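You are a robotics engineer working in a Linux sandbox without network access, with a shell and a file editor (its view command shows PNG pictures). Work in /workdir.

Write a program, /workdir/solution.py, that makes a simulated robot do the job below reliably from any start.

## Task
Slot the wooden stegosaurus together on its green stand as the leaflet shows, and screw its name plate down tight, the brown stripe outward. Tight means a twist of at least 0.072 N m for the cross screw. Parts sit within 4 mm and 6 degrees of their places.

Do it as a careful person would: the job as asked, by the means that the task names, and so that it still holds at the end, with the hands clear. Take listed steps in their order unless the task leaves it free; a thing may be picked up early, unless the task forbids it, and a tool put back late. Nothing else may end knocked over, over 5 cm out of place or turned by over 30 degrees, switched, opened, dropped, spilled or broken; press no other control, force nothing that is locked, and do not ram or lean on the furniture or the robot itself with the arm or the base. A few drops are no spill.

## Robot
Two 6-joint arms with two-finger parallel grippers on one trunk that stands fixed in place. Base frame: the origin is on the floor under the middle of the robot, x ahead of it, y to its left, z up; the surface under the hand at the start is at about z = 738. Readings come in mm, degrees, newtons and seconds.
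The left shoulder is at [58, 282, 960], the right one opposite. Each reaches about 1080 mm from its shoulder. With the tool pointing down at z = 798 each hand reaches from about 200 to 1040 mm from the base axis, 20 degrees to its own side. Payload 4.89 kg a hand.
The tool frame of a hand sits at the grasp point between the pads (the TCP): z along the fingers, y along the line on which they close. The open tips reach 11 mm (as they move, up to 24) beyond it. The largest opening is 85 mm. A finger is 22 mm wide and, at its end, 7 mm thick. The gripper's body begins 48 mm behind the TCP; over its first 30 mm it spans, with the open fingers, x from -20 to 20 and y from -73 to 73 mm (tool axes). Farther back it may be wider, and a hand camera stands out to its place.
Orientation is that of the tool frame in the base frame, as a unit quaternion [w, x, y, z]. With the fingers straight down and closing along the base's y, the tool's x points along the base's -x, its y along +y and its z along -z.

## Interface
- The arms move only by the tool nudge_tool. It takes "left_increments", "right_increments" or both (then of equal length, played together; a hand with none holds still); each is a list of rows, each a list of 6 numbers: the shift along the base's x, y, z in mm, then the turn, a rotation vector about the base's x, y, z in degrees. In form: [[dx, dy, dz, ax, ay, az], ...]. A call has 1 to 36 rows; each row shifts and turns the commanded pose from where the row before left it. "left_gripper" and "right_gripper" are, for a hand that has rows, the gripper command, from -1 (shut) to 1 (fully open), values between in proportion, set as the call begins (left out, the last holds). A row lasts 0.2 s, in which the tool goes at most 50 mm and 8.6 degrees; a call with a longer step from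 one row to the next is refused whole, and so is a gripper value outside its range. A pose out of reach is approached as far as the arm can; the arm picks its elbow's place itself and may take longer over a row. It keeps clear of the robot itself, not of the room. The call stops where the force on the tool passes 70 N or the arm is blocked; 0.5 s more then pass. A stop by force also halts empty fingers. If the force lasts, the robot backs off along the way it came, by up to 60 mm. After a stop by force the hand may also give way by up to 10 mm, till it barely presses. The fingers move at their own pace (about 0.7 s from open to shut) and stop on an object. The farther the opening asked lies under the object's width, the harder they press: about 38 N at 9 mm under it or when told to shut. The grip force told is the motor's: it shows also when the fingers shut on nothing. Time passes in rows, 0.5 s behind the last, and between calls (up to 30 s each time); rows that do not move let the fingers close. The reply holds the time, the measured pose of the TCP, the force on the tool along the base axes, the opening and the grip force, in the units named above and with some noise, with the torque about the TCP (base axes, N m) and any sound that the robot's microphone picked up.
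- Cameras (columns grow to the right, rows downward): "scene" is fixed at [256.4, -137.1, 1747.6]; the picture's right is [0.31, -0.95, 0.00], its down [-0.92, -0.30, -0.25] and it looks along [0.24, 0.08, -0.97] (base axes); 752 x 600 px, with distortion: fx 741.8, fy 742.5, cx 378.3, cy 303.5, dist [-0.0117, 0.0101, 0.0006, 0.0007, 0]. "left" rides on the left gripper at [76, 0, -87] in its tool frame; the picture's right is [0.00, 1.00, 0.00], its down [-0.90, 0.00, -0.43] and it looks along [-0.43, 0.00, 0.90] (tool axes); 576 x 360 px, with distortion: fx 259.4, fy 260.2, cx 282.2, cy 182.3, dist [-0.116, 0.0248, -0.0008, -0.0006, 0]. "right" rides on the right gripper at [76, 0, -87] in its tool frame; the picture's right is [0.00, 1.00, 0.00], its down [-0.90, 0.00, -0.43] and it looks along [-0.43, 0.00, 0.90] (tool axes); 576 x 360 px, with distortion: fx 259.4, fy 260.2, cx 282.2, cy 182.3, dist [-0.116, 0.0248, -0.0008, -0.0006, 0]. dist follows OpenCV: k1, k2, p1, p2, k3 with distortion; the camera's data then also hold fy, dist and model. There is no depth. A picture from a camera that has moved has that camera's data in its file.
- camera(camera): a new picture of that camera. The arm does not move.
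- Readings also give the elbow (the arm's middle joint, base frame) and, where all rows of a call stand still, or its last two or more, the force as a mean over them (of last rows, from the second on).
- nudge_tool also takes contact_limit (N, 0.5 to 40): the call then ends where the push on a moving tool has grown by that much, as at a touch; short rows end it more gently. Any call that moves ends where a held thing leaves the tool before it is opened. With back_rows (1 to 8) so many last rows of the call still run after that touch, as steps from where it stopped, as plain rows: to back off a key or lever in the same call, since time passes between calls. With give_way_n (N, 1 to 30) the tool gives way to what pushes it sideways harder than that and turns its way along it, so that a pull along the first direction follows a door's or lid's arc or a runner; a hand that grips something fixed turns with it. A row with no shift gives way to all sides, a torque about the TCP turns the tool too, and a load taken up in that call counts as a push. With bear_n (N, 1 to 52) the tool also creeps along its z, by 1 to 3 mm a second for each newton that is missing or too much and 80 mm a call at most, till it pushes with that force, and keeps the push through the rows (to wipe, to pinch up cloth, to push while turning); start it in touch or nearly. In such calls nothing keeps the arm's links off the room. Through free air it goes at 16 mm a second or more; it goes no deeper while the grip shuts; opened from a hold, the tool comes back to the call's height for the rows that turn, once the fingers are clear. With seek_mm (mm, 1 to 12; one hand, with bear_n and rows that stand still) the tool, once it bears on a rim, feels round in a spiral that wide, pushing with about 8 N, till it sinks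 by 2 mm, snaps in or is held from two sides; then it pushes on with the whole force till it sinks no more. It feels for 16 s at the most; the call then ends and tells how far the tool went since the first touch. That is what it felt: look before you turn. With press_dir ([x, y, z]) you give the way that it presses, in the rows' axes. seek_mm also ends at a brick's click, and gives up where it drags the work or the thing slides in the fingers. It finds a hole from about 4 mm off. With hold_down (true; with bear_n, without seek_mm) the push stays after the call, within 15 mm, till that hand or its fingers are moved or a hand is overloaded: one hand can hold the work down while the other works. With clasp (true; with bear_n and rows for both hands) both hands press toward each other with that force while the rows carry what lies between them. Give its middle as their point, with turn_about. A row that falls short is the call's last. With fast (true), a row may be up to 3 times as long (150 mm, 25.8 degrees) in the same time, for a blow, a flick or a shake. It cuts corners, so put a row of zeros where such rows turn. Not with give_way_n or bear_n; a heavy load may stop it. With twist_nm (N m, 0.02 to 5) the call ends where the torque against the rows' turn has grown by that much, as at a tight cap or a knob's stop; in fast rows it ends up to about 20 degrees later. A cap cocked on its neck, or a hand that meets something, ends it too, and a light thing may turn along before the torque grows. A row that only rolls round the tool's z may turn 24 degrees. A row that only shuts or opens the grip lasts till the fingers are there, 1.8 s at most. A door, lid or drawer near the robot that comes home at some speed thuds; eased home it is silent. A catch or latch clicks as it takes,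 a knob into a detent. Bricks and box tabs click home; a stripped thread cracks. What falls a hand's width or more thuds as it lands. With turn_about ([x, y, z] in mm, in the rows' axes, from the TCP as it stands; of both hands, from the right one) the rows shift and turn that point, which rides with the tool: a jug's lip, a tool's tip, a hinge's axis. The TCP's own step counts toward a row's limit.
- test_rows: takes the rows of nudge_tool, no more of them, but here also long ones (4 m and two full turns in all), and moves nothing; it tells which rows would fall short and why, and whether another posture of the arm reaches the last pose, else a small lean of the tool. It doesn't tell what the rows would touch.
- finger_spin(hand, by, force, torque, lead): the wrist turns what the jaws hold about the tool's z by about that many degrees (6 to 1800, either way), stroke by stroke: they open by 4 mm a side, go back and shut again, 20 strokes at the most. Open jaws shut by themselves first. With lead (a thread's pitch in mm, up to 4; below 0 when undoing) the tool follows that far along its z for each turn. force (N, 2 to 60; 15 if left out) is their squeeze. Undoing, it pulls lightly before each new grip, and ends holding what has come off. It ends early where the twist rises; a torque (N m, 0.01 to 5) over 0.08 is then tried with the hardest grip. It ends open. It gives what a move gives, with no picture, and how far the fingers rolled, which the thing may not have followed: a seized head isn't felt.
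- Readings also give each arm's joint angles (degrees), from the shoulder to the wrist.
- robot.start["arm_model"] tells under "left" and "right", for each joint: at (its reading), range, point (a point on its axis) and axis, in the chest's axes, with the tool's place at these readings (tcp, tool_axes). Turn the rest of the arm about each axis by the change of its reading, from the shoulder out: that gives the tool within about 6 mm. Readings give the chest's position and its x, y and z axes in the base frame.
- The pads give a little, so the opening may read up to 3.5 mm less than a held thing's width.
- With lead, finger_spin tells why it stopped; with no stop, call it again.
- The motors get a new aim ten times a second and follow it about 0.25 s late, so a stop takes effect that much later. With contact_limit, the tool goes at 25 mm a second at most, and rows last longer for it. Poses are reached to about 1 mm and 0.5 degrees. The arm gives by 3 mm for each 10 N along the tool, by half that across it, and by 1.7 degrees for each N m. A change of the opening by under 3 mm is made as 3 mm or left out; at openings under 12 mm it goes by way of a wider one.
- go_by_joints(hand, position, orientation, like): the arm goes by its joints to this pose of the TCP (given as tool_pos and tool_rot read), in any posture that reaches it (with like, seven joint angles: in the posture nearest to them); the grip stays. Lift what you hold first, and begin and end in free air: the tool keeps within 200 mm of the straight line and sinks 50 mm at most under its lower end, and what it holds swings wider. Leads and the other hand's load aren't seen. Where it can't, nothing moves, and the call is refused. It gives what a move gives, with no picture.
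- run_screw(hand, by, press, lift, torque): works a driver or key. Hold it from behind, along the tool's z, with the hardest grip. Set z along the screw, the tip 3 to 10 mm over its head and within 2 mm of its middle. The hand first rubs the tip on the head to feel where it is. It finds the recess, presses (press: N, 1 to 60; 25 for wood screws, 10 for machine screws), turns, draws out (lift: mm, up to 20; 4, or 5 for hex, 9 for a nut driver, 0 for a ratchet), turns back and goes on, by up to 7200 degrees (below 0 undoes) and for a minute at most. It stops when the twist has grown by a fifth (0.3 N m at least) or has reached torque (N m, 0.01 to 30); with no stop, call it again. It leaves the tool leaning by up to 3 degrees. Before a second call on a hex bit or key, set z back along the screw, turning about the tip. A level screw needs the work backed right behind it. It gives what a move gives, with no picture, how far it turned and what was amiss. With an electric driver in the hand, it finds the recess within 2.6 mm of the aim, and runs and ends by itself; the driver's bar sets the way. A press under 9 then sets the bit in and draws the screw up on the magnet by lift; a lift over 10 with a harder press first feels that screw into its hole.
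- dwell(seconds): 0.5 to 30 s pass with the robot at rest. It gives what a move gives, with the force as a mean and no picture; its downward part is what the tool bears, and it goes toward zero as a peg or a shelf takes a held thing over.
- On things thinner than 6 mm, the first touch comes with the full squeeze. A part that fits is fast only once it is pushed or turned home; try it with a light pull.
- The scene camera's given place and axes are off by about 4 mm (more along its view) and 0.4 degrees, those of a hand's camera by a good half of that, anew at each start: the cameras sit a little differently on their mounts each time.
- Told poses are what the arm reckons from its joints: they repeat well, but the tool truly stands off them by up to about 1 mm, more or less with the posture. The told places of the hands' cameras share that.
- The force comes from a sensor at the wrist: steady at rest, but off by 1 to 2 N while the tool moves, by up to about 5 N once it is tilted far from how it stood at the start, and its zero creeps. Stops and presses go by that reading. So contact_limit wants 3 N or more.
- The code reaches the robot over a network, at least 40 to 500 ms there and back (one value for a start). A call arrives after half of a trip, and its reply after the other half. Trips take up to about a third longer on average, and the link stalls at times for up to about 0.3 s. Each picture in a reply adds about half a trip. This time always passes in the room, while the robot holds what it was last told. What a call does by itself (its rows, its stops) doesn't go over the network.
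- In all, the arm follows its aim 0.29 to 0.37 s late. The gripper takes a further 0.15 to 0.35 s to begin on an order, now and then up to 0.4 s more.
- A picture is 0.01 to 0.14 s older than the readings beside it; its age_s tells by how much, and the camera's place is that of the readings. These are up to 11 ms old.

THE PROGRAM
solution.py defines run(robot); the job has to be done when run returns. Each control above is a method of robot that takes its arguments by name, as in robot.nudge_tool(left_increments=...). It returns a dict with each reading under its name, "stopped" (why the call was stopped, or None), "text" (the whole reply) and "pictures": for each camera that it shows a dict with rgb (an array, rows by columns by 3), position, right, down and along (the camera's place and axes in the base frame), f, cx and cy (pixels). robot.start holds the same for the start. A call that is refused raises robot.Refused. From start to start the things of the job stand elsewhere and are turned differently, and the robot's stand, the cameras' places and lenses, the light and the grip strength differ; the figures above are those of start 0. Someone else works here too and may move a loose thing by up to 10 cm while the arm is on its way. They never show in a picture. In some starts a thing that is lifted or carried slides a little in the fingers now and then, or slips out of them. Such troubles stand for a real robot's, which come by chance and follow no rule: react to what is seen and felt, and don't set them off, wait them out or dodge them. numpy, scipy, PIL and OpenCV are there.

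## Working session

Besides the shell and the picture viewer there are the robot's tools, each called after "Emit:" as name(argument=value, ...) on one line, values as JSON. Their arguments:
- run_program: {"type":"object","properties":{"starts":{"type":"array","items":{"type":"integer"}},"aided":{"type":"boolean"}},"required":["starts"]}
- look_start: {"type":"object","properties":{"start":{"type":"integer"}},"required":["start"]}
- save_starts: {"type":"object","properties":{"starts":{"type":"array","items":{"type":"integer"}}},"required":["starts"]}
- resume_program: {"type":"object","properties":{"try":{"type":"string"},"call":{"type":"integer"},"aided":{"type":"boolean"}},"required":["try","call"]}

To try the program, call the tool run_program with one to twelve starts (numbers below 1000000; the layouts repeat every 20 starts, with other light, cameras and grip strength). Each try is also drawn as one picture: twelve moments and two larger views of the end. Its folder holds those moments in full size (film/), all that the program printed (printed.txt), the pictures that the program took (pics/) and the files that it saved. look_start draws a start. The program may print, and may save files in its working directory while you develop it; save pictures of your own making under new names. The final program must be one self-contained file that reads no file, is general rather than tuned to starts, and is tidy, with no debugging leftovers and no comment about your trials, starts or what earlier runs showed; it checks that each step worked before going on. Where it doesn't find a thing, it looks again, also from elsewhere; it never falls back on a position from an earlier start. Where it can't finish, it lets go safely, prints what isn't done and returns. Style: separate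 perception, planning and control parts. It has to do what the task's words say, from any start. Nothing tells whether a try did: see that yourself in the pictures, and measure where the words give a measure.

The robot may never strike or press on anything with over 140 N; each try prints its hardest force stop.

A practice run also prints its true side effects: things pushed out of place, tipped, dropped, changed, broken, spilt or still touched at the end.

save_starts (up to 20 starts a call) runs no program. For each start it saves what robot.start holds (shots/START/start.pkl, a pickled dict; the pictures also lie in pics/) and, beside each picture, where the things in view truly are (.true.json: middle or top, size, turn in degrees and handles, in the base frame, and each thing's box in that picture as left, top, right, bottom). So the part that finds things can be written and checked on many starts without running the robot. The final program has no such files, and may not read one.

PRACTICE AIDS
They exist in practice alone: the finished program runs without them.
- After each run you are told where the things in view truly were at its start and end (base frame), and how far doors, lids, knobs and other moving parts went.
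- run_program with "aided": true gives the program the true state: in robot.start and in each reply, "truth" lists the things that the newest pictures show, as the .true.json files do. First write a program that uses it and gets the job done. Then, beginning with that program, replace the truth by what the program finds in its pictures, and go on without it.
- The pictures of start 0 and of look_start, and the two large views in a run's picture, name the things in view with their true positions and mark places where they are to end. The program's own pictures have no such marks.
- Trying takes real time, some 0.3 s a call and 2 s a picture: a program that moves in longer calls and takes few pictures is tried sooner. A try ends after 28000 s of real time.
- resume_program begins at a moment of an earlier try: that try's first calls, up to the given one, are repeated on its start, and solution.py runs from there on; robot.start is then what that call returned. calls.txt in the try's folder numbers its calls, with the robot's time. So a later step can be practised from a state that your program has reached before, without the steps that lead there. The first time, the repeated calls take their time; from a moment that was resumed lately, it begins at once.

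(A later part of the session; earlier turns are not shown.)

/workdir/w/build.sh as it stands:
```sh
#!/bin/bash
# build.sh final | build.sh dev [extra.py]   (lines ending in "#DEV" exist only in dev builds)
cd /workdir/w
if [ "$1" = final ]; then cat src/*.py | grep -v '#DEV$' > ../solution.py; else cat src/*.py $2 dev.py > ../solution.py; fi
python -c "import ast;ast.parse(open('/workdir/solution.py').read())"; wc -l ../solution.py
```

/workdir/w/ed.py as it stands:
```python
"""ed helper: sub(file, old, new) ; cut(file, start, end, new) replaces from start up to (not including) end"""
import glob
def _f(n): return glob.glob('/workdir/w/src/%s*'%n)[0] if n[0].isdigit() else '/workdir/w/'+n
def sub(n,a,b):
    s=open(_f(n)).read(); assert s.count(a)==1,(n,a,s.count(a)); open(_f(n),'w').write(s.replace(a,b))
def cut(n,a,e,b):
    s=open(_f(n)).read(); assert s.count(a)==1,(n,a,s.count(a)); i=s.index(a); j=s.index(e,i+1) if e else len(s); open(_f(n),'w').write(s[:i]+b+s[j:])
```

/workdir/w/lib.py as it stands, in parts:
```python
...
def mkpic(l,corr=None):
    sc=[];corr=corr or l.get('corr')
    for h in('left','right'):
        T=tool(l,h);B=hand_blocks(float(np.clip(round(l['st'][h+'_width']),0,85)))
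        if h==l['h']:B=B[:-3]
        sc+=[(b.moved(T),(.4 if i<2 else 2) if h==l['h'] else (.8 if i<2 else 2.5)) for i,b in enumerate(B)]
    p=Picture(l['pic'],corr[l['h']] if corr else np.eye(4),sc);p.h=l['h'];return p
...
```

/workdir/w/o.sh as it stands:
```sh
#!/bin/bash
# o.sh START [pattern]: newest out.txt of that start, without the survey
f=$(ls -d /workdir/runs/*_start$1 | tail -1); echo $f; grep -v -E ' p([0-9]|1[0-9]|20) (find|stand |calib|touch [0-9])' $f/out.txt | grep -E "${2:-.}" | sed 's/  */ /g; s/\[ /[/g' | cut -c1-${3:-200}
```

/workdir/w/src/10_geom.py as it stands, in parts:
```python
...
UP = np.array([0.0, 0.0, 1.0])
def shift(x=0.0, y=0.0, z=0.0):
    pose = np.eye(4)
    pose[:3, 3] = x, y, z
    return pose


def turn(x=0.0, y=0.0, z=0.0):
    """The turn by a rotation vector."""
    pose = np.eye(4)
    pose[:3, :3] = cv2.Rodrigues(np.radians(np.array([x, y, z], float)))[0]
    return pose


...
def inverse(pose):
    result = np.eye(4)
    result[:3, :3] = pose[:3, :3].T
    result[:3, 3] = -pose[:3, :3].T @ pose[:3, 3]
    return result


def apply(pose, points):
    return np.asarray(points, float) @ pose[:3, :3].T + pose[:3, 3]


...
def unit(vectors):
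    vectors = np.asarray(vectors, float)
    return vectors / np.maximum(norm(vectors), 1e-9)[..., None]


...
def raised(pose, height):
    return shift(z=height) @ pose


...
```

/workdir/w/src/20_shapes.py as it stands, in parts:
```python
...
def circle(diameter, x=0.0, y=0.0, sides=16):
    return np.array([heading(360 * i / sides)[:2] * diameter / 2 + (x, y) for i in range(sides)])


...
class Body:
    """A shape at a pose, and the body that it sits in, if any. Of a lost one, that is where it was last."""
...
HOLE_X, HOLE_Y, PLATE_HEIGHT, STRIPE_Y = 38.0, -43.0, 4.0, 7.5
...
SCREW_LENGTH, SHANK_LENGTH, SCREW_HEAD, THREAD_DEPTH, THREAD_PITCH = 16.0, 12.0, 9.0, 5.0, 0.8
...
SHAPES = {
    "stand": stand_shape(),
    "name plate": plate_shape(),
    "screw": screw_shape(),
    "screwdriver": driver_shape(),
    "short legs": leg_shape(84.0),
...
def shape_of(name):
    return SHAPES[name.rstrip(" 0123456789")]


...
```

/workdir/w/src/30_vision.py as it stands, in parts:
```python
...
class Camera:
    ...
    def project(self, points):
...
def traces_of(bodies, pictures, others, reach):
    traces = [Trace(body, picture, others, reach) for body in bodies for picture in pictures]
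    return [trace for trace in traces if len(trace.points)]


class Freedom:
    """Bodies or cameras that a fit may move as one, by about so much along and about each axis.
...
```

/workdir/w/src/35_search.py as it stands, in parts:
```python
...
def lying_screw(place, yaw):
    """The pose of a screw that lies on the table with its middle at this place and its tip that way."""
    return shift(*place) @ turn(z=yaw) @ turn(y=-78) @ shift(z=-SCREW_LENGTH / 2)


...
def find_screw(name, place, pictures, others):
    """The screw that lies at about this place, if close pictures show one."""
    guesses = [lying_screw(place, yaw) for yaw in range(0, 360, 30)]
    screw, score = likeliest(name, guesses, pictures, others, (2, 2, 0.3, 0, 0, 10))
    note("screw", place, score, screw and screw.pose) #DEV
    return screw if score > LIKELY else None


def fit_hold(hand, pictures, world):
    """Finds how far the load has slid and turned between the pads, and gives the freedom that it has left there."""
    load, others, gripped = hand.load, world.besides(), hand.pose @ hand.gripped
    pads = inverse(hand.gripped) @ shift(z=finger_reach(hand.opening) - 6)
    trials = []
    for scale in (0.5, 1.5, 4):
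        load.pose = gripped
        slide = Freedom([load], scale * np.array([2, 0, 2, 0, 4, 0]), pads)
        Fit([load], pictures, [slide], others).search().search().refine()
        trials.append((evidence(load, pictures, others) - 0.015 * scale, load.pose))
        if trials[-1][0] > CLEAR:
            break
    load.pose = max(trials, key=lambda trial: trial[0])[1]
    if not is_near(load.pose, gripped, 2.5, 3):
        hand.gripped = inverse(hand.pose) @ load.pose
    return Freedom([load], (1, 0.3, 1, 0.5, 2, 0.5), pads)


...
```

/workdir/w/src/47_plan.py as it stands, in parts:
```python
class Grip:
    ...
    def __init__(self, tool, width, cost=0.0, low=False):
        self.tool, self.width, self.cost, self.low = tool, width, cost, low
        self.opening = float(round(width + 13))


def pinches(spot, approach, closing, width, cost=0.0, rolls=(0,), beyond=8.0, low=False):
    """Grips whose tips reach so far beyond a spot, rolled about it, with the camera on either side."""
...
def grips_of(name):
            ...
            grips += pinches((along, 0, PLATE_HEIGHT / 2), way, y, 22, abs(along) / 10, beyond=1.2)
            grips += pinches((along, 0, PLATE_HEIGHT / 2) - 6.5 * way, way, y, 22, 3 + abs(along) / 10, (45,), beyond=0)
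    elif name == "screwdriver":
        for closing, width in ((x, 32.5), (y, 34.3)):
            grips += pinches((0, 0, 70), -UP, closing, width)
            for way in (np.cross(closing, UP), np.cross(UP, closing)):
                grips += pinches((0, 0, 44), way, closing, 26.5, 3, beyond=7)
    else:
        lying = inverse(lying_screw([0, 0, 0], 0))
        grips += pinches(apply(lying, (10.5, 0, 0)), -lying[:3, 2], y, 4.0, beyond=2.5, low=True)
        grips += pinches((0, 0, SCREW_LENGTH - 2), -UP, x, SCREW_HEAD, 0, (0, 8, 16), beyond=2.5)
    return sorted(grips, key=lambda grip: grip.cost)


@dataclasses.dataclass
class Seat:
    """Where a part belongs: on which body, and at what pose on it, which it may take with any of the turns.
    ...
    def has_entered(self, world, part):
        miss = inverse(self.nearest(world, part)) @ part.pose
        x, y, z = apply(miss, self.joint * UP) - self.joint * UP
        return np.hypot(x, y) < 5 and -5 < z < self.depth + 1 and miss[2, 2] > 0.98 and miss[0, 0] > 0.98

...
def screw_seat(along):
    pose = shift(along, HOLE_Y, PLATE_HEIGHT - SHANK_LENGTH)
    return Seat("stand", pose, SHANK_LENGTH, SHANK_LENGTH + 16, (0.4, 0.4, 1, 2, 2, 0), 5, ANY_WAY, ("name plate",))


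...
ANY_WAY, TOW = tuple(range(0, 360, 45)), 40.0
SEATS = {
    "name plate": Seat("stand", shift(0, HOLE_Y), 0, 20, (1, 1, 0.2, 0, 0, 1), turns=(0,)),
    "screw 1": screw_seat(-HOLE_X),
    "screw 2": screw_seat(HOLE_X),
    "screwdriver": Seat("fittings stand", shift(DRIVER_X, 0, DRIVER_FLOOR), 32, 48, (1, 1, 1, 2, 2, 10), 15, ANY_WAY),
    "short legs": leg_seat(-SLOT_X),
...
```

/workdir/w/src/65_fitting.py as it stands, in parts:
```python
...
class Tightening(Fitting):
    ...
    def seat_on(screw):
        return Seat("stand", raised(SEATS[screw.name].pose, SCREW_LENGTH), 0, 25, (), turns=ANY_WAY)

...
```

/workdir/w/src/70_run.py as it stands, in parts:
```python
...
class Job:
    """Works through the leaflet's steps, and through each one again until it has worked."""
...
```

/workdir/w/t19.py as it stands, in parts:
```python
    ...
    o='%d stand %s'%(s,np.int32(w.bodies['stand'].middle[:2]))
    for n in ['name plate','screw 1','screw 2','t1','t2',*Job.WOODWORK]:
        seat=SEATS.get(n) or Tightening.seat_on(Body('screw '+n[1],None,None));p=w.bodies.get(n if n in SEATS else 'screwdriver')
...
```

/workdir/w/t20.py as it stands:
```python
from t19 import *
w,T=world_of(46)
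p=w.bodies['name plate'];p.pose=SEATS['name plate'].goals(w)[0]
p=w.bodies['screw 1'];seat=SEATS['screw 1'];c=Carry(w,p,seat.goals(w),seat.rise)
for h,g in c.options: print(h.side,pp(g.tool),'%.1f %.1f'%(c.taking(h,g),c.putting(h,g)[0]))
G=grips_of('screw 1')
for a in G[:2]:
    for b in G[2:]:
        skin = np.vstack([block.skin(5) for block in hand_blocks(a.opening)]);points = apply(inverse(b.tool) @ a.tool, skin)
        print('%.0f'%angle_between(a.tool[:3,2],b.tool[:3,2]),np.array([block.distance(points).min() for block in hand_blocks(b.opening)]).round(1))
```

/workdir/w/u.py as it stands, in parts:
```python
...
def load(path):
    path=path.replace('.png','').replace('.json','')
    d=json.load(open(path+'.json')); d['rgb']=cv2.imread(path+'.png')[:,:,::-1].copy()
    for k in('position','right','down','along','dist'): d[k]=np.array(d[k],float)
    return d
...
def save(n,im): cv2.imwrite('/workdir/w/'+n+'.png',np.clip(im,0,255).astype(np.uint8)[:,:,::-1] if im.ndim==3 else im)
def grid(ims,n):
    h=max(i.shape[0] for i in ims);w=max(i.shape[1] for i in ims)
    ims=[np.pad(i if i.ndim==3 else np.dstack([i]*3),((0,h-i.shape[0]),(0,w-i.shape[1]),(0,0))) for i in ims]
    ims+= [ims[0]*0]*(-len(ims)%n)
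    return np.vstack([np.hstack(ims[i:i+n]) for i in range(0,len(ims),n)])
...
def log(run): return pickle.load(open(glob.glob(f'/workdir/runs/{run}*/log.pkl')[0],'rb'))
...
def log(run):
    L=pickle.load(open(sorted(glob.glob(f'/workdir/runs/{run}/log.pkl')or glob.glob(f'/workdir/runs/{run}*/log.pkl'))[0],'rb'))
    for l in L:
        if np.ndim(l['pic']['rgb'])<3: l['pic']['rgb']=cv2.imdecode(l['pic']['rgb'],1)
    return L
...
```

```bash
cd /workdir/w && python - <<'E'
from ed import *
cut('47','        lying = inverse(lying_screw','    return sorted(grips','''        lying = inverse(lying_screw([0, 0, 0], 0))
        lengthwise, down = lying[:3, 0], -lying[:3, 2]
        grips += pinches(apply(lying, (11.5, 0, 0)), down, y, 4.0, beyond=2.5, low=True)
        for offset in (0, 7, -7):
            grips += pinches(apply(lying, (offset - 6, 0, 0)), down, y, SCREW_HEAD, 2, beyond=2.5, low=True)
            grips += pinches(apply(lying, (0, 0.8 * offset, 0)), down, lengthwise, SCREW_LENGTH, 3, beyond=2.5, low=True)
        grips += pinches((0, 0, SCREW_LENGTH - 2), turn(y=-4)[:3, :3] @ -UP, turn(y=-4)[:3, 0], SCREW_HEAD, 0, (0, 8, 16), beyond=2.3)
''')
sub('47','self.opening = float(round(width + 13))','self.opening = float(round(width + (10 if width == SCREW_HEAD else 13)))')
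sub('47','''    pose = shift(along, HOLE_Y, PLATE_HEIGHT - SHANK_LENGTH)
    return Seat("stand", pose, SHANK_LENGTH, SHANK_LENGTH + 16, (0.4, 0.4, 1, 2, 2, 0), 5, ANY_WAY, ("name plate",))''','''    """A screw's seat is where it comes to its thread."""
    depth = SHANK_LENGTH - THREAD_DEPTH
    return Seat("stand", shift(along, HOLE_Y, PLATE_HEIGHT - depth), depth, 24, (0.4, 0.4, 2, 2, 2, 0), 3, ANY_WAY, ("name plate",))''')
sub('47','-5 < z < self.depth + 1','-7 < z < self.depth + 1')
sub('65','raised(SEATS[screw.name].pose, SCREW_LENGTH)','raised(SEATS[screw.name].pose, SCREW_LENGTH - THREAD_DEPTH)')
sub('35','''    trials = []
    for scale in (0.5, 1.5, 4):
        load.pose = gripped
        slide = Freedom([load], scale * np.array([2, 0, 2, 0, 4, 0]), pads)''','''    cant, trials = 3 if load.name.startswith("screw") else 0, []
    for scale in (0.5, 1.5, 4)[:2 if load.shape is SHAPES["screw"] else 3]:
        load.pose = gripped
        slide = Freedom([load], scale * np.array([2, 0, 2, cant, 4, 0]), pads)''')
sub('35','(1, 0.3, 1, 0.5, 2, 0.5), pads)','(1, 0.3, 1, 0.5 + cant, 2, 0.5), pads)')
E
sed -i 's/for b in G\[2:\]/for b in G[2:6]/' t20.py; python t20.py | tail -8
```

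```text
82 [ 2.   8.1  7.2 17.3 32.4 42.1 30.9 43.  21.7 57.3 52.3 31.1 58.  71.2 79.5]
82 [ 8.1  2.  17.3  7.2 42.1 32.4 43.  30.9 57.3 21.7 52.3 31.1 58.  71.2 79.5]
82 [ 0.8  7.5  6.1 16.6 30.3 40.  28.1 40.8 21.6 55.4 52.3 31.1 57.5 70.7 84.4]
82 [ 7.5  0.8 16.6  6.1 40.  30.3 40.8 28.1 55.4 21.6 52.3 31.1 57.5 74.2 77. ]
82 [ 2.   8.1  7.2 17.3 32.4 42.1 30.9 43.  31.5 57.3 56.  47.8 85.5 85.1 93.3]
82 [ 8.1  2.  17.3  7.2 42.1 32.4 43.  30.9 57.3 31.5 56.  47.8 85.5 85.1 93.3]
82 [ 0.8  7.5  6.1 16.6 30.3 40.  28.1 40.8 29.2 55.4 55.4 46.2 83.8 86.3 94. ]
82 [ 7.5  0.8 16.6  6.1 40.  30.3 40.8 28.1 55.4 29.2 55.4 46.2 83.8 84.7 93.8]
```

```bash
cd /workdir/w && python - <<'E'
from ed import *
sub('47','SCREW_HEAD, 0, (0, 8, 16), beyond=2.3)','SCREW_HEAD, beyond=2.3)')
sub('t19.py',"*Job.WOODWORK]:","*Job.WOODWORK][:int(sys.argv[2]) if len(sys.argv)>2 else 99]:")
E
./build.sh dev; export OMP_NUM_THREADS=1 OPENBLAS_NUM_THREADS=1; (timeout 500 python t19.py "range(40,50)" 3 > a.txt 2>&1 &  timeout 500 python t19.py "range(50,60)" 3 > b.txt 2>&1; wait); cat a.txt b.txt
```

```text
2558 ../solution.py
40 stand [ 522 -134] l rl lr 2s
41 stand [545  64] l rl lr 2s
42 stand [ 469 -174] l [screw 1 [592 -36] stop] lr 3s
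43 stand [773 -33] r [screw 1 [ 680 -112] stop] rl 3s
44 stand [611 -16] r lr rl 1s
45 stand [ 733 -125] l lr lr 2s
46 stand [439 -73] l rl lr 2s
47 stand [ 525 -180] r [screw 1 [ 375 -464] stop] rl 2s
48 stand [693 -98] r rl lr 2s
49 stand [ 879 -117] r rl [screw 2 [884  17] stop] 2s
50 stand [696 -62] r lr rl 2s
51 stand [545  57] l lr rl 2s
52 stand [720  34] r rl rl 2s
53 stand [ 490 -222] r lr rl 1s
54 stand [663  -3] l rl [screw 2 [ 825 -199] stop] 2s
55 stand [737 -29] l rl rl 1s
56 stand [730  23] l rl rl 2s
57 stand [ 494 -213] l rl rl 1s
58 stand [ 442 -148] l lr [screw 2 [ 363 -462] stop] 2s
59 stand [774 -10] l lr rl 2s
```

Emit:
run_program(starts=[6,44], aided=true)

```text
start 6: the program ran to its end; ended at 287 s after 107 calls; force stops 0; side effects: none; picture: runs/030_start6/film.png
truly, at the start (base frame, mm): dinosaur stand middle [439.0, -73.0, 749.0], turned -86.0 degrees; short leg frame middle [509.0, -323.0, 787.0], turned 6.0 degrees; tall leg frame middle [550.0, 232.0, 795.0], turned 12.0 degrees; red rib middle [460.0, 212.0, 784.0], turned 12.0 degrees; orange rib middle [463.0, -327.0, 794.0], turned 6.0 degrees; yellow rib middle [505.0, 222.0, 789.0], turned 12.0 degrees; blue rib middle [416.0, 202.0, 777.0], turned 12.0 degrees; tail spike piece middle [418.0, -332.0, 769.0], turned 6.0 degrees; dinosaur backbone middle [560.0, -40.0, 793.0], turned -90.0 degrees; dinosaur head middle [408.0, 76.0, 752.0], turned -47.0 degrees; name plate middle [308.0, -10.0, 763.0], turned -92.0 degrees; cross screw middle [467.0, -234.0, 744.0], turned 23.0 degrees; cross screw middle [537.0, -257.0, 744.0], turned 137.0 degrees; backbone rest middle [560.0, -26.0, 771.0], turned -90.0 degrees; slotted stand middle [483.0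, 217.0, 748.0], turned -78.0 degrees; stegosaurus leaflet middle [737.0, -47.0, 873.0], turned -90.0 degrees
truly, at the end (base frame, mm): dinosaur stand middle [439.0, -73.0, 749.0], turned -86.0 degrees; short leg frame middle [509.0, -323.0, 787.0], turned 6.0 degrees; tall leg frame middle [550.0, 232.0, 795.0], turned 12.0 degrees; red rib middle [460.0, 212.0, 784.0], turned 12.0 degrees; orange rib middle [463.0, -327.0, 794.0], turned 6.0 degrees; yellow rib middle [505.0, 222.0, 789.0], turned 12.0 degrees; blue rib middle [416.0, 202.0, 777.0], turned 12.0 degrees; tail spike piece middle [418.0, -332.0, 769.0], turned 6.0 degrees; dinosaur backbone middle [560.0, -40.0, 793.0], turned -90.0 degrees; dinosaur head middle [408.0, 76.0, 752.0], turned -47.0 degrees; name plate middle [396.0, -77.0, 759.0], turned -85.0 degrees; cross screw middle [540.0, -169.0, 744.0], turned 145.0 degrees; cross screw middle [537.0, -257.0, 744.0], turned 137.0 degrees; white two-by-three brick middle [427.0, 438.0, 752.0], turned -90.0 degrees; corrugated card middle [450.0, -539.0, 755.0], turned -88.0 degrees; purple two-by-two brick middle [506.0, 464.0, 752.0], turned -86.0 degrees
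Couldn't fit the screw 1: no hand can take the screw 1 there.
Not done: fit screw 1, fit screw 2, tighten screw 1, tighten screw 2, put back screwdriver, fit short legs, fit tall legs, fit backbone, fit red rib, fit orange rib, fit yellow rib, fit blue rib, fit tail spikes, fit head, check short legs, check tall legs, check backbone, check red rib, check orange rib, check yellow rib, check blue rib, check tail spikes, check head

start 44: the program ran to its end; ended at 2163 s after 986 calls; force stops 0; side effects: none; picture: runs/030_start44/film.png
truly, at the start (base frame, mm): dinosaur stand middle [611.0, -16.0, 740.0], turned -103.0 degrees; short leg frame middle [506.0, -257.0, 778.0], turned -13.0 degrees; tall leg frame middle [607.0, 153.0, 786.0], turned -25.0 degrees; red rib middle [523.0, 192.0, 775.0], turned -25.0 degrees; orange rib middle [462.0, -246.0, 785.0], turned -13.0 degrees; yellow rib middle [565.0, 172.0, 780.0], turned -25.0 degrees; blue rib middle [482.0, 211.0, 768.0], turned -25.0 degrees; tail spike piece middle [417.0, -236.0, 760.0], turned -13.0 degrees; dinosaur backbone middle [738.0, -56.0, 784.0], turned -101.0 degrees; dinosaur head middle [570.0, 299.0, 743.0], turned 131.0 degrees; name plate middle [492.0, 60.0, 754.0], turned -109.0 degrees; cross screw middle [617.0, 304.0, 735.0], turned -177.0 degrees; cross screw middle [687.0, -309.0, 735.0], turned 76.0 degrees; stubby screwdriver middle [424.0, -132.0, 784.0], turned 67.0 degrees; backbone rest middle [740.0, -42.0, 762.0], turned -101.0 degrees; slotted stand middle [462.0, -246.0, 739.0], turned -103.0 degrees
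truly, at the end (base frame, mm): dinosaur stand middle [611.0, -16.0, 740.0], turned -103.0 degrees; short leg frame middle [506.0, -257.0, 778.0], turned -13.0 degrees; tall leg frame middle [607.0, 153.0, 786.0], turned -25.0 degrees; red rib middle [523.0, 192.0, 775.0], turned -25.0 degrees; orange rib middle [462.0, -246.0, 785.0], turned -13.0 degrees; yellow rib middle [565.0, 172.0, 780.0], turned -25.0 degrees; blue rib middle [482.0, 211.0, 768.0], turned -25.0 degrees; tail spike piece middle [417.0, -236.0, 760.0], turned -13.0 degrees; dinosaur backbone middle [738.0, -56.0, 784.0], turned -101.0 degrees; dinosaur head middle [570.0, 299.0, 743.0], turned 131.0 degrees; name plate middle [560.0, -7.0, 750.0], turned -116.0 degrees; cross screw middle [570.0, 31.0, 754.0], turned 72.0 degrees; cross screw middle [597.0, 31.0, 751.0], turned -38.0 degrees; corrugated card middle [501.0, -482.0, 746.0], turned -99.0 degrees; daisy blotter middle [590.0, -497.0, 745.0], turned -99.0 degrees; drying rest middle [590.0, -497.0, 738.0], turned -99.0 degrees
Couldn't fit the screw 1: the screw 1 isn't where it was.
Not done: fit screw 1, fit screw 2, tighten screw 1, tighten screw 2, put back screwdriver, fit short legs, fit tall legs, fit backbone, fit red rib, fit orange rib, fit yellow rib, fit blue rib, fit tail spikes, fit head, check short legs, check tall legs, check backbone, check red rib, check orange rib, check yellow rib, check blue rib, check tail spikes, check head
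```

```bash
cd /workdir/w && ./o.sh 6 . 170 | head -42; ./o.sh 44 . 150 | awk '/screw 1/{f=1} f' | head -50
```

```text
/workdir/runs/030_start6
 0.0 c0 p0 STEP find kit
 104.2 c56 p20 STEP fit name plate
 104.2 c56 p20 plan name plate left [0.00 0.00 25.05 | 180.00 0.00 180.00] 0.00
 138.7 c60 p21 hover name plate 0.59 [307.18 -10.40 760.56 | 0.01 0.12 -91.96] [-0.52 -0.22 -0.04 | 0.01 0.12 0.09]
 138.7 c60 p21 TRUTH ame plate [308 -10 763] y-92 t0 rel[-72. -126. 6.]
 145.8 c63 p21 grasp name plate 22.00 22 [0.1 0.3 -0.3]
 151.2 c67 p22 sighted [-0.46 -0.30 0.35 | -0.04 0.15 -0.22] [0.08 0.65]
 158.2 c69 p23 sighted [0.02 -0.11 0.34 | -0.01 -0.04 0.24] [0.04 0.64]
 162.2 c71 p23 laid [-0.05 -0.21 0.99 | 0.21 0.12 0.05] [-0.1 0.4 0. ]
 165.7 c74 p24 seated name plate 0.26 [0.55 0.01 0.02 | -0.00 0.00 0.22]
 165.7 c74 p24 TRUTH ame plate [396 -77 759] y-85 t0 rel[1. -43. 2.]
 165.7 c74 p24 STEP fit screw 1
 188.5 c81 p27 screw [466.36 -235.87 743.57] 0.37 [469.06 -226.77 741.97 | 0.00 -78.00 76.04]
 188.5 c81 p27 TRUTH oss screw [540 -169 744] y145 t78 rel[103. 94. -13.]; oss screw [537 -257 744] y137 t77 rel[190. 85. -13.]
 188.5 c81 p27 plan screw 1 right [23.80 0.00 1.30 | 180.00 -78.00 180.00] 0.00 left [-1.55 0.00 36.14 | -176.00 0.00 -90.00] 0.00
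 195.8 c84 p28 hover screw 1 0.04 [469.07 -226.49 741.97 | 0.00 -78.00 76.20] [0.05 0.05 -0.26 | 0.15 -0.00 0.03]
 195.8 c84 p28 TRUTH oss screw [540 -169 744] y145 t78 rel[103. 94. -13.]; oss screw [537 -257 744] y137 t77 rel[190. 85. -13.]
 195.8 c84 p28 TROUBLE the screw 1 isn't where it was
 199.3 c86 p28 STEP fit screw 1
 238.2 c99 p34 screw [538.21 -172.09 743.57] 0.49 [544.76 -162.72 742.00 | 0.00 -78.00 53.75]
 238.2 c99 p34 TRUTH oss screw [540 -169 744] y145 t78 rel[103. 94. -13.]; oss screw [537 -257 744] y137 t77 rel[190. 85. -13.]
 238.2 c99 p34 TROUBLE no hand can take the screw 1 there
 247.3 c101 p34 STEP fit screw 1
 247.3 c101 p34 TROUBLE no hand can take the screw 1 there
 255.5 c103 p34 STEP fit screw 1
 255.5 c103 p34 TROUBLE no hand can take the screw 1 there
 265.0 c105 p34 STEP fit screw 1
 265.0 c105 p34 TROUBLE no hand can take the screw 1 there
 271.5 c106 p34 STEP fit screw 1
 271.5 c106 p34 TROUBLE no hand can take the screw 1 there
 271.5 c106 p34 STEP fit screw 1
 271.5 c106 p34 TROUBLE no hand can take the screw 1 there
 286.8 c107 p34 cpu 71.36
 150.0 c77 p27 STEP fit screw 1
 170.8 c84 p30 screw [620.79 304.21 734.77] 0.31 [609.63 304.53 733.05 | 0.00 -78.00 -176.22]
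 170.8 c84 p30 TRUTH oss screw [617 304 735] y-177 t77 rel[-313. -66. -13.]; oss screw [687 -309 735] y76 t78 rel[268. 140. -13.]
 170.8 c84 p30 plan screw 1 left [23.80 0.00 1.30 | 180.00 78.00 0.00] 0.00 right [-1.55 0.00 36.14 | -176.00 0.00 -90.00] 0.00
 178.9 c87 p31 hover screw 1 0.45 [608.64 304.30 733.02 | -0.00 -78.00 -178.87] [0.18 0.16 -0.99 | -2.59 -0.01 -0.55]
 178.9 c87 p31 TRUTH oss screw [617 304 735] y-177 t77 rel[-313. -66. -13.]; oss screw [687 -309 735] y76 t78 rel[268. 140. -13.]
 185.3 c90 p31 low False -0.67 -0.04
 187.6 c92 p31 grasp screw 1 4.00 4.00 [0.1 0.6 -0.4]
 202.2 c99 p33 offered [1.05 -0.34 0.85 | 0.23 0.08 0.06] [0.2 0.41]
 208.8 c102 p33 grasp screw 1 8.80 9.00 [2.2 -1.6 0. ]
 229.2 c110 p35 sighted [-0.16 1.58 -0.74 | 2.59 0.67 0.20] [0.44 0.3 0.69 0.63 0.59 0.48] [-0.18 0.08 0.05 | -0.00 0.00 0.09]
 231.9 c113 p37 sighted [0.06 -4.92 2.89 | -7.37 -0.94 -0.48] [0.46 0.18 0.72 0.63 0.58 0.47] [-0.17 0.06 0.08 | 0.00 0.00 0.17]
 236.0 c115 p37 tap [-0.37 -0.55 9.49 | -0.19 0.27 0.03] [0.1 -0.5 0.8]
 238.7 c117 p37 tap [-0.97 0.18 9.49 | -0.19 0.27 0.03] [0.4 -0.7 0.6]
 241.4 c119 p37 tap [0.08 -0.82 9.40 | 0.16 -0.18 -0.09] [0. -0.2 0.4]
 244.6 c121 p37 tap [0.97 0.99 9.49 | 0.16 -0.18 -0.09] [0.3 -0.3 1. ]
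 247.6 c123 p37 tap [-1.94 -0.21 9.29 | -0.08 0.24 0.03] [0.2 0.3 1.1]
 250.7 c125 p37 tap [1.49 -1.52 9.19 | -0.08 0.24 0.03] [0.5 0.3 0.2]
 253.8 c127 p37 tap [-0.44 1.75 9.29 | 0.16 -0.18 -0.09] [-0.2 -0.4 1.1]
 256.9 c129 p37 tap [-0.95 -1.71 9.10 | 0.16 -0.18 -0.09] [0.5 -0.1 0. ]
 260.2 c131 p37 tap [2.09 0.59 9.48 | -0.08 0.24 0.03] [0.3 0. 0.3]
 264.0 c133 p37 tap [-1.00 -1.73 9.19 | -0.08 0.24 0.03] [0.9 -0.5 0.4]
 266.3 c137 p39 sighted [-0.69 0.13 -6.51 | 5.10 4.03 0.97] [0.41 0.37 0.74 0.62 0.63 0.47] [-0.24 0.25 0.07 | 0.00 0.00 -0.03]
 271.7 c139 p39 tap [-0.31 -0.17 3.38 | 0.09 -0.29 0.16] [0.1 0. 0.7]
 274.5 c141 p39 tap [-0.25 0.62 3.27 | -0.14 0.14 0.11] [0. -0.5 -0.2]
 277.8 c143 p39 tap [0.29 -0.78 3.38 | -0.14 0.14 0.11] [-0.1 -0.1 0. ]
 281.1 c145 p39 tap [0.68 0.61 3.47 | 0.04 -0.15 -0.20] [0.2 -0.4 0.5]
 284.4 c147 p39 tap [-1.44 0.05 3.38 | 0.04 -0.15 -0.20] [-0.3 0.3 -0.1]
 287.8 c149 p39 tap [1.37 -0.97 3.48 | 0.00 -0.15 0.27] [-0.4 0. -0.3]
 291.0 c151 p39 tap [-0.49 1.57 3.27 | 0.04 -0.15 -0.20] [0.2 0.2 -0.5]
 294.2 c153 p39 tap [-1.00 -1.58 3.49 | -0.26 0.17 0.25] [-0.1 0.1 0.2]
 297.7 c155 p39 tap [1.55 0.24 3.18 | -0.26 0.17 0.25] [0.1 0. 0.5]
 301.0 c157 p39 tap [2.47 0.70 3.38 | 0.00 -0.26 -0.21] [0.1 0.2 1.2]
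 304.1 c161 p41 sighted [-0.68 -1.19 -4.30 | -1.40 4.97 -0.65] [0.47 0.08 0.72 0.63 0.63 0.48] [-0.04 0.25 0.09 | 0.00 0.00 0.13]
 310.4 c163 p41 tap [0.20 0.03 -0.01 | 0.28 0.25 0.17] [0.1 0.2 0.9]
 312.3 c164 p41 dropped [0.08 0.21 -1.21 | 0.28 0.25 0.17] [0.3 -0.5 1.3]
 387.7 c167 p41 > finger_spin {'hand': 'right', 'by': 900, 'force': 15, 'lead': 0.8, 'torque': 0.03} ['fingers rolled: 871.0', 'strokes: 8']
 390.7 c171 p43 seated screw 1 0.21 [0.01 -0.20 2.94 | 1.23 -0.23 -0.00] name plate 0.19 [0.25 -0.76 0.00 | 0.00 0.00 0.40]
 390.7 c171 p43 TRUTH ame plate [560 -7 750] y-116 t0 rel[3. -52. 2.]; oss screw [570 31 754] y72 t81 rel[-37. -51. 6.]; oss screw [687 -309 735] y76 
 390.7 c171 p43 TROUBLE the screw 1 isn't where it was
 392.8 c172 p43 STEP fit screw 1
 420.9 c185 p49 screw [410. 103.22 734.77] 0.17 [408.05 98.52 733.15 | 0.00 -78.00 -96.48]
 420.9 c185 p49 TRUTH oss screw [570 31 754] y72 t81 rel[-37. -51. 6.]; oss screw [687 -309 735] y76 t78 rel[268. 140. -13.]
 437.2 c191 p52 screw [401. 40.22 734.77] 0.15 [392.87 44.02 733.11 | 0.00 -78.00 152.00]
 437.2 c191 p52 TRUTH oss screw [570 31 754] y72 t81 rel[-37. -51. 6.]; oss screw [687 -309 735] y76 t78 rel[268. 140. -13.]
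 453.4 c197 p55 screw [390.5 106.22 734.77] 0.17 [392.08 99.79 733.13 | 0.00 -78.00 -89.43]
 453.4 c197 p55 TRUTH oss screw [570 31 754] y72 t81 rel[-37. -51. 6.]; oss screw [687 -309 735] y76 t78 rel[268. 140. -13.]
 476.0 c204 p58 screw [392. -0.28 734.77] 0.16 [391.33 5.23 733.13 | -0.00 -78.00 83.19]
 476.0 c204 p58 TRUTH oss screw [570 31 754] y72 t81 rel[-37. -51. 6.]; oss screw [687 -309 735] y76 t78 rel[268. 140. -13.]
 525.8 c232 p71 screw [689.6 -310.86 734.77] 0.47 [682.17 -302.75 733.06 | 0.00 -78.00 127.18]
```

```bash
cd /workdir/w && cat > z.py <<'E'
"""z.py "START:idx:name[:half]" ... : zooms round a logged body; plain and with overlay"""
from lib import *
import sys
def newest(s): return s if '_' in s else sorted(glob.glob('/workdir/runs/*_start'+s))[-1].split('/')[-1]
ims=[];Ls={}
for a in sys.argv[2:]:
    s,idx,n,*h=a.split(':');h=int(h[0]) if h else 36;k=360/(2*h);L=Ls.get(s) or Ls.setdefault(s,log(newest(s)))
    for i in eval('['+idx+']'):
        l=L[i];p=mkpic(l);T=next(m['bodies'][n] for m in L[i:] if n in m['bodies']);b=Body(n,shape_of(n),T);c=np.round(p.project(b.middle)).astype(int)
        im=np.pad(np.clip(p.rgb,0,255).astype(np.uint8),((400,400),(400,400),(0,0)))[c[1]-h+400:c[1]+h+400,c[0]-h+400:c[0]+h+400]
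        im=cv2.resize(im,(360,360),interpolation=cv2.INTER_CUBIC)
        for t in traces_of([b],[p],[b],1):
            for x,y in np.round((t.pixels-c+h+.5)*k-.5).astype(int):
                if 0<=x<359 and 0<=y<359: im[y:y+1+(h<50),x:x+1+(h<50)]=(255,0,255)
        cv2.putText(im,'%s:%d %s'%(s,i,l['h'][0]),(4,16),0,.55,(255,255,0),2);ims.append(im)
save('a',grid(ims,int(sys.argv[1])))
E
python z.py 5 "44:30,31,32,33,34,35,36:screw 1" "6:31,32,33:screw 1:80" "6:21,22,23:name plate:130" "44:41,42:screw 1:60"
```

```text
Traceback (most recent call last):
  File "/workdir/w/z.py", line 9, in <module>
    l=L[i];p=mkpic(l);T=next(m['bodies'][n] for m in L[i:] if n in m['bodies']);b=Body(n,shape_of(n),T);c=np.round(p.project(b.middle)).astype(int)
                        ~~~~^^^^^^^^^^^^^^^^^^^^^^^^^^^^^^^^^^^^^^^^^^^^^^^^^^^
StopIteration
```

View /workdir/w/a.png

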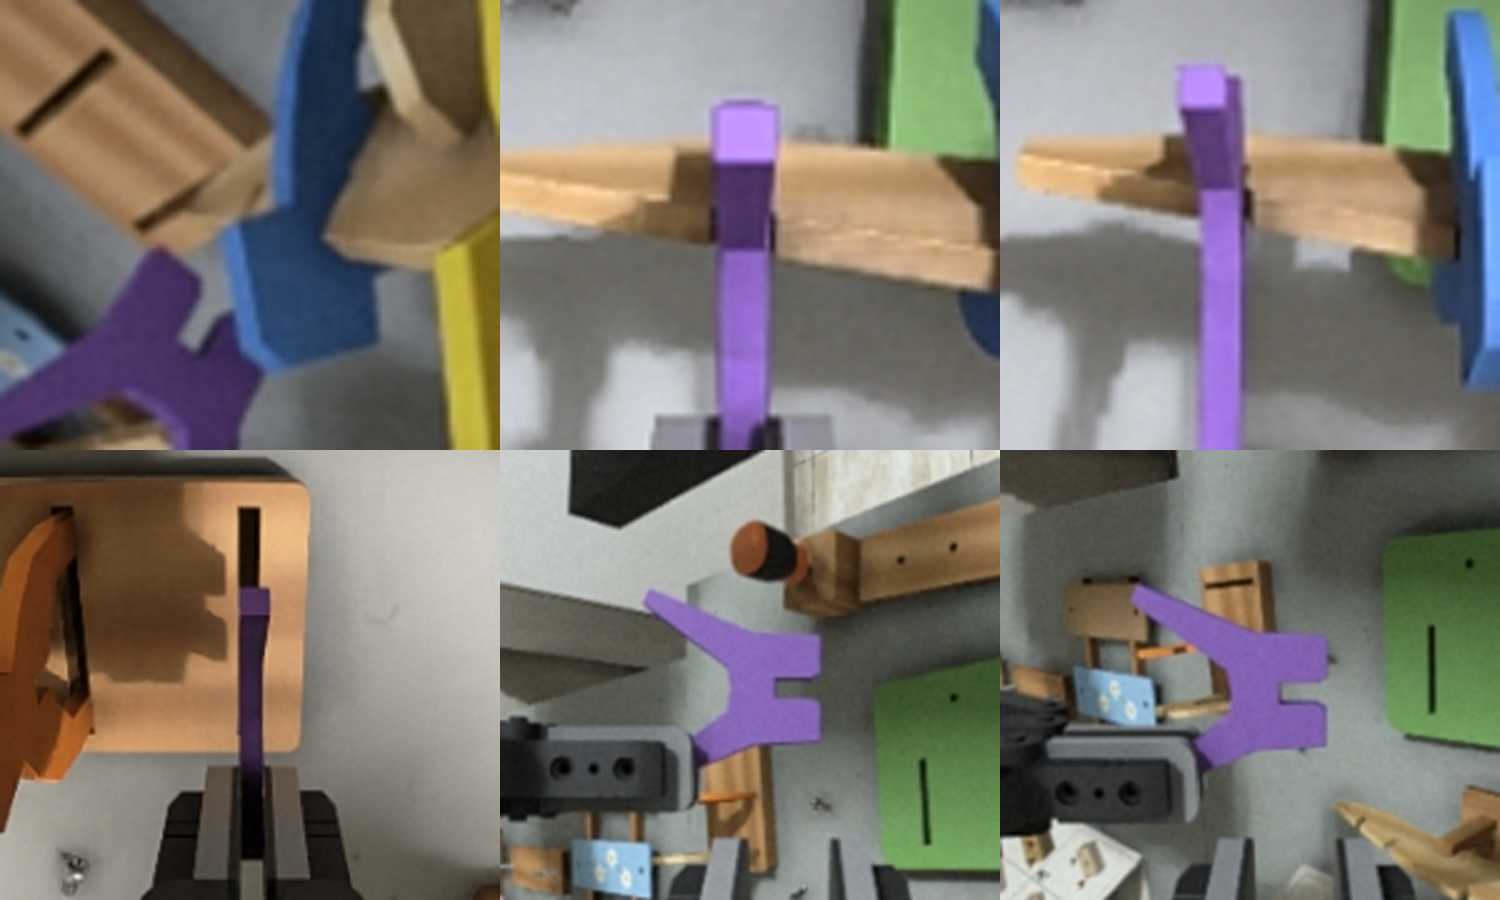

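```bash
cd /workdir/w && sed -i "s/T=next(m\['bodies'\]\[n\] for m in L\[i:\] if n in m\['bodies'\])/T=shift(*eval(n)) if n[0].isdigit() else next(m['bodies'][n] for m in L[i:] if n in m['bodies']);nn='screw' if n[0].isdigit() else n/; s/b=Body(n,shape_of(n),T)/b=Body(nn,shape_of(nn),T)/" z.py; rm a.png; python z.py 5 "44:30,31,32,33,34,35,36:screw 1" "6:31,32,33:540,-169,740:80" "6:21,22,23:name plate:130" "44:41,42:screw 1:60"
```

```text
(no output)
```

View /workdir/w/a.png

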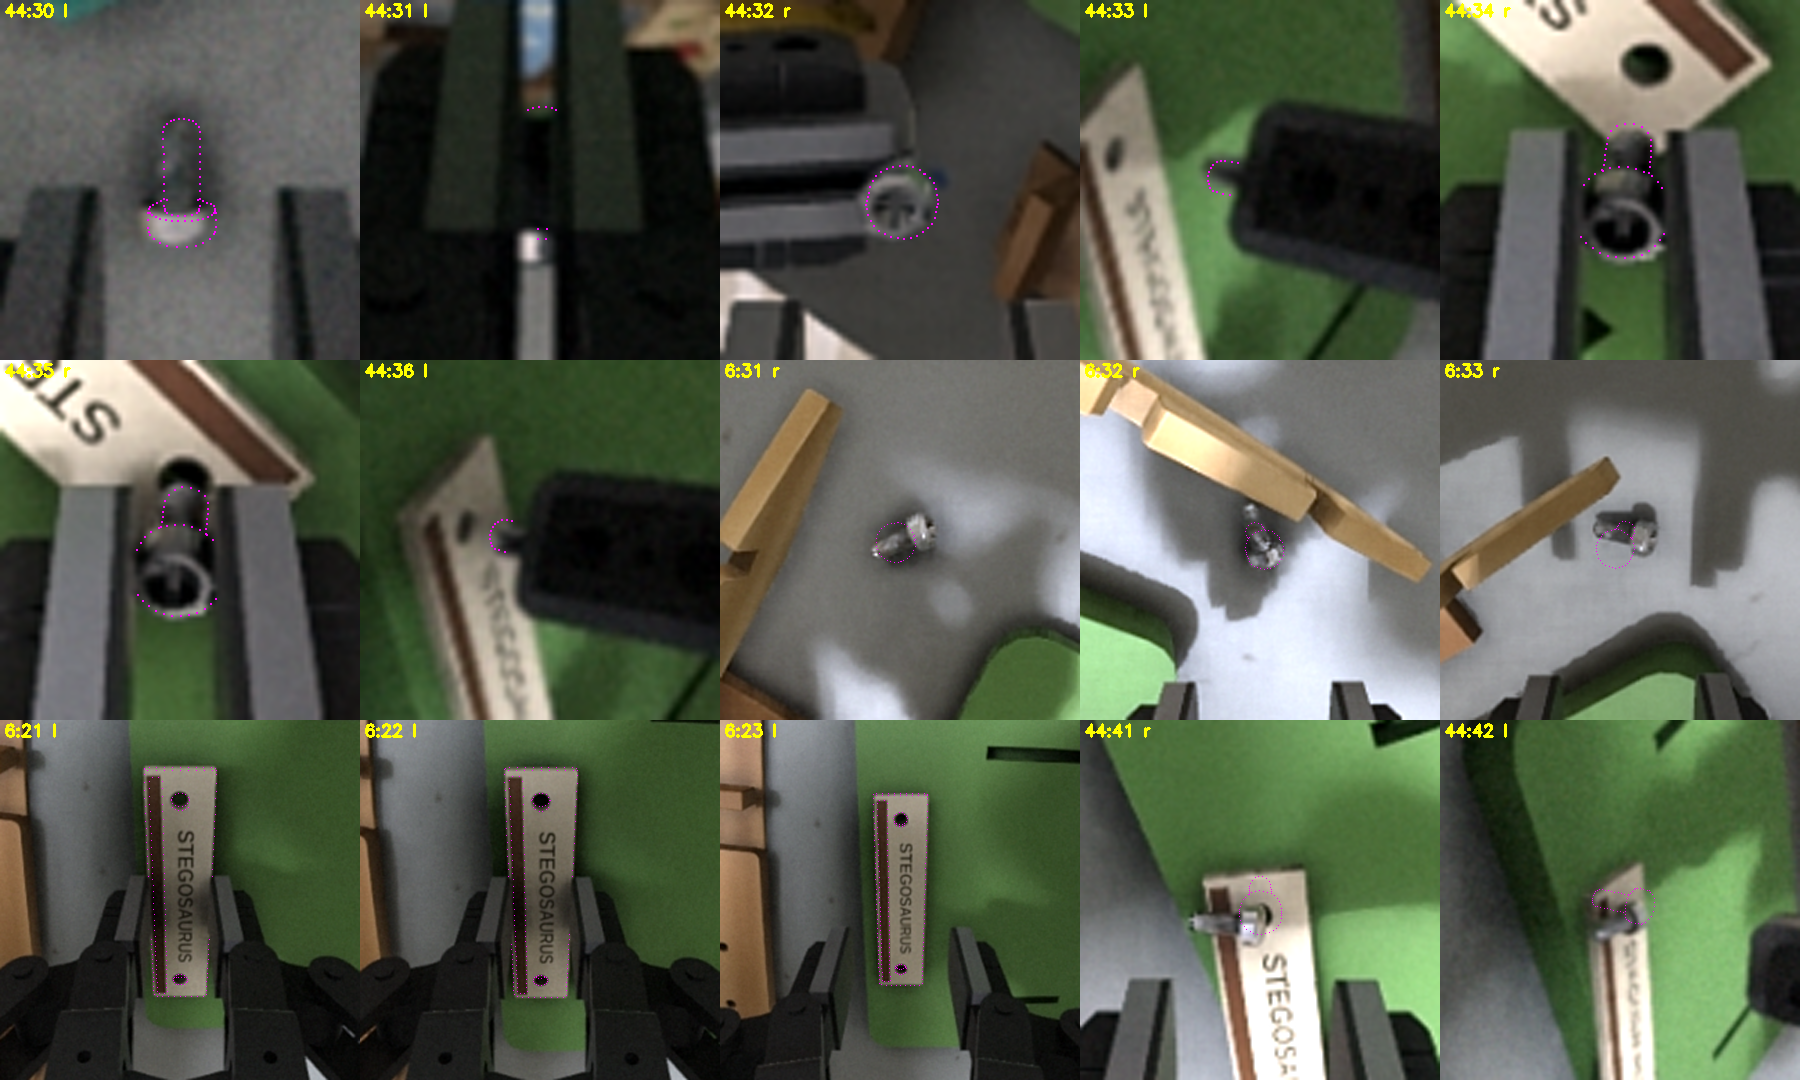

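```bash
cd /workdir/w && cat > t9.py <<'E'
from lib import *
ims=[]
def view(l,T):
    p=mkpic(l);ax=T[:3,2];s=unit(np.cross(ax,p.eye-T[:3,3]))
    A,B=np.meshgrid(np.arange(-4,20,.055),np.arange(-7,7,.055))
    im=np.clip(cv2.remap(p.rgb,np.float32(p.project(T[:3,3]+A[...,None]*ax+B[...,None]*s)),None,cv2.INTER_CUBIC)*1.2,0,255).astype(np.uint8)
    for a in range(-4,20,2):
        for b in range(-6,7,2): cv2.circle(im,(int((a+4)/.055),int((b+7)/.055)),1+(a%8==0 and b==0),(255,0,255),-1)
    ims.append(im)
L=log('030_start6');s=find_screw('screw',np.array([540,-169,743.5]),[mkpic(l) for l in L[31:34]],[])
for l in L[31:34]: view(l,s.pose)
L=log('030_start44');s=find_screw('screw',np.array([687,-309,734.8]),[mkpic(l) for l in L[68:71]],[])
for l in L[68:71]: view(l,s.pose)
s=find_screw('screw',np.array([570,31,754.5]),[mkpic(l) for l in L[41:42]],[])
view(L[41],s.pose)
view(L[30],L[31]['bodies']['screw 1'] if 0 else L[30]['bodies']['screw 1'])
save('a',grid(ims,4))
print([t for t in L[41]['truth'] if 'cross' in t['name']])
E
python t9.py
```

```text
[{'name': 'cross screw', 'centre': [570.0, 31.0, 754.0], 'size': [9.0, 9.0, 16.0], 'yaw': 72.0, 'tilt': 81, 'foot_top_z': [747.0, 762.0]}, {'name': 'cross screw', 'centre': [687.0, -309.0, 735.0], 'size': [9.0, 9.0, 16.0], 'yaw': 76.0, 'tilt': 78, 'foot_top_z': [728.0, 742.0]}]
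```

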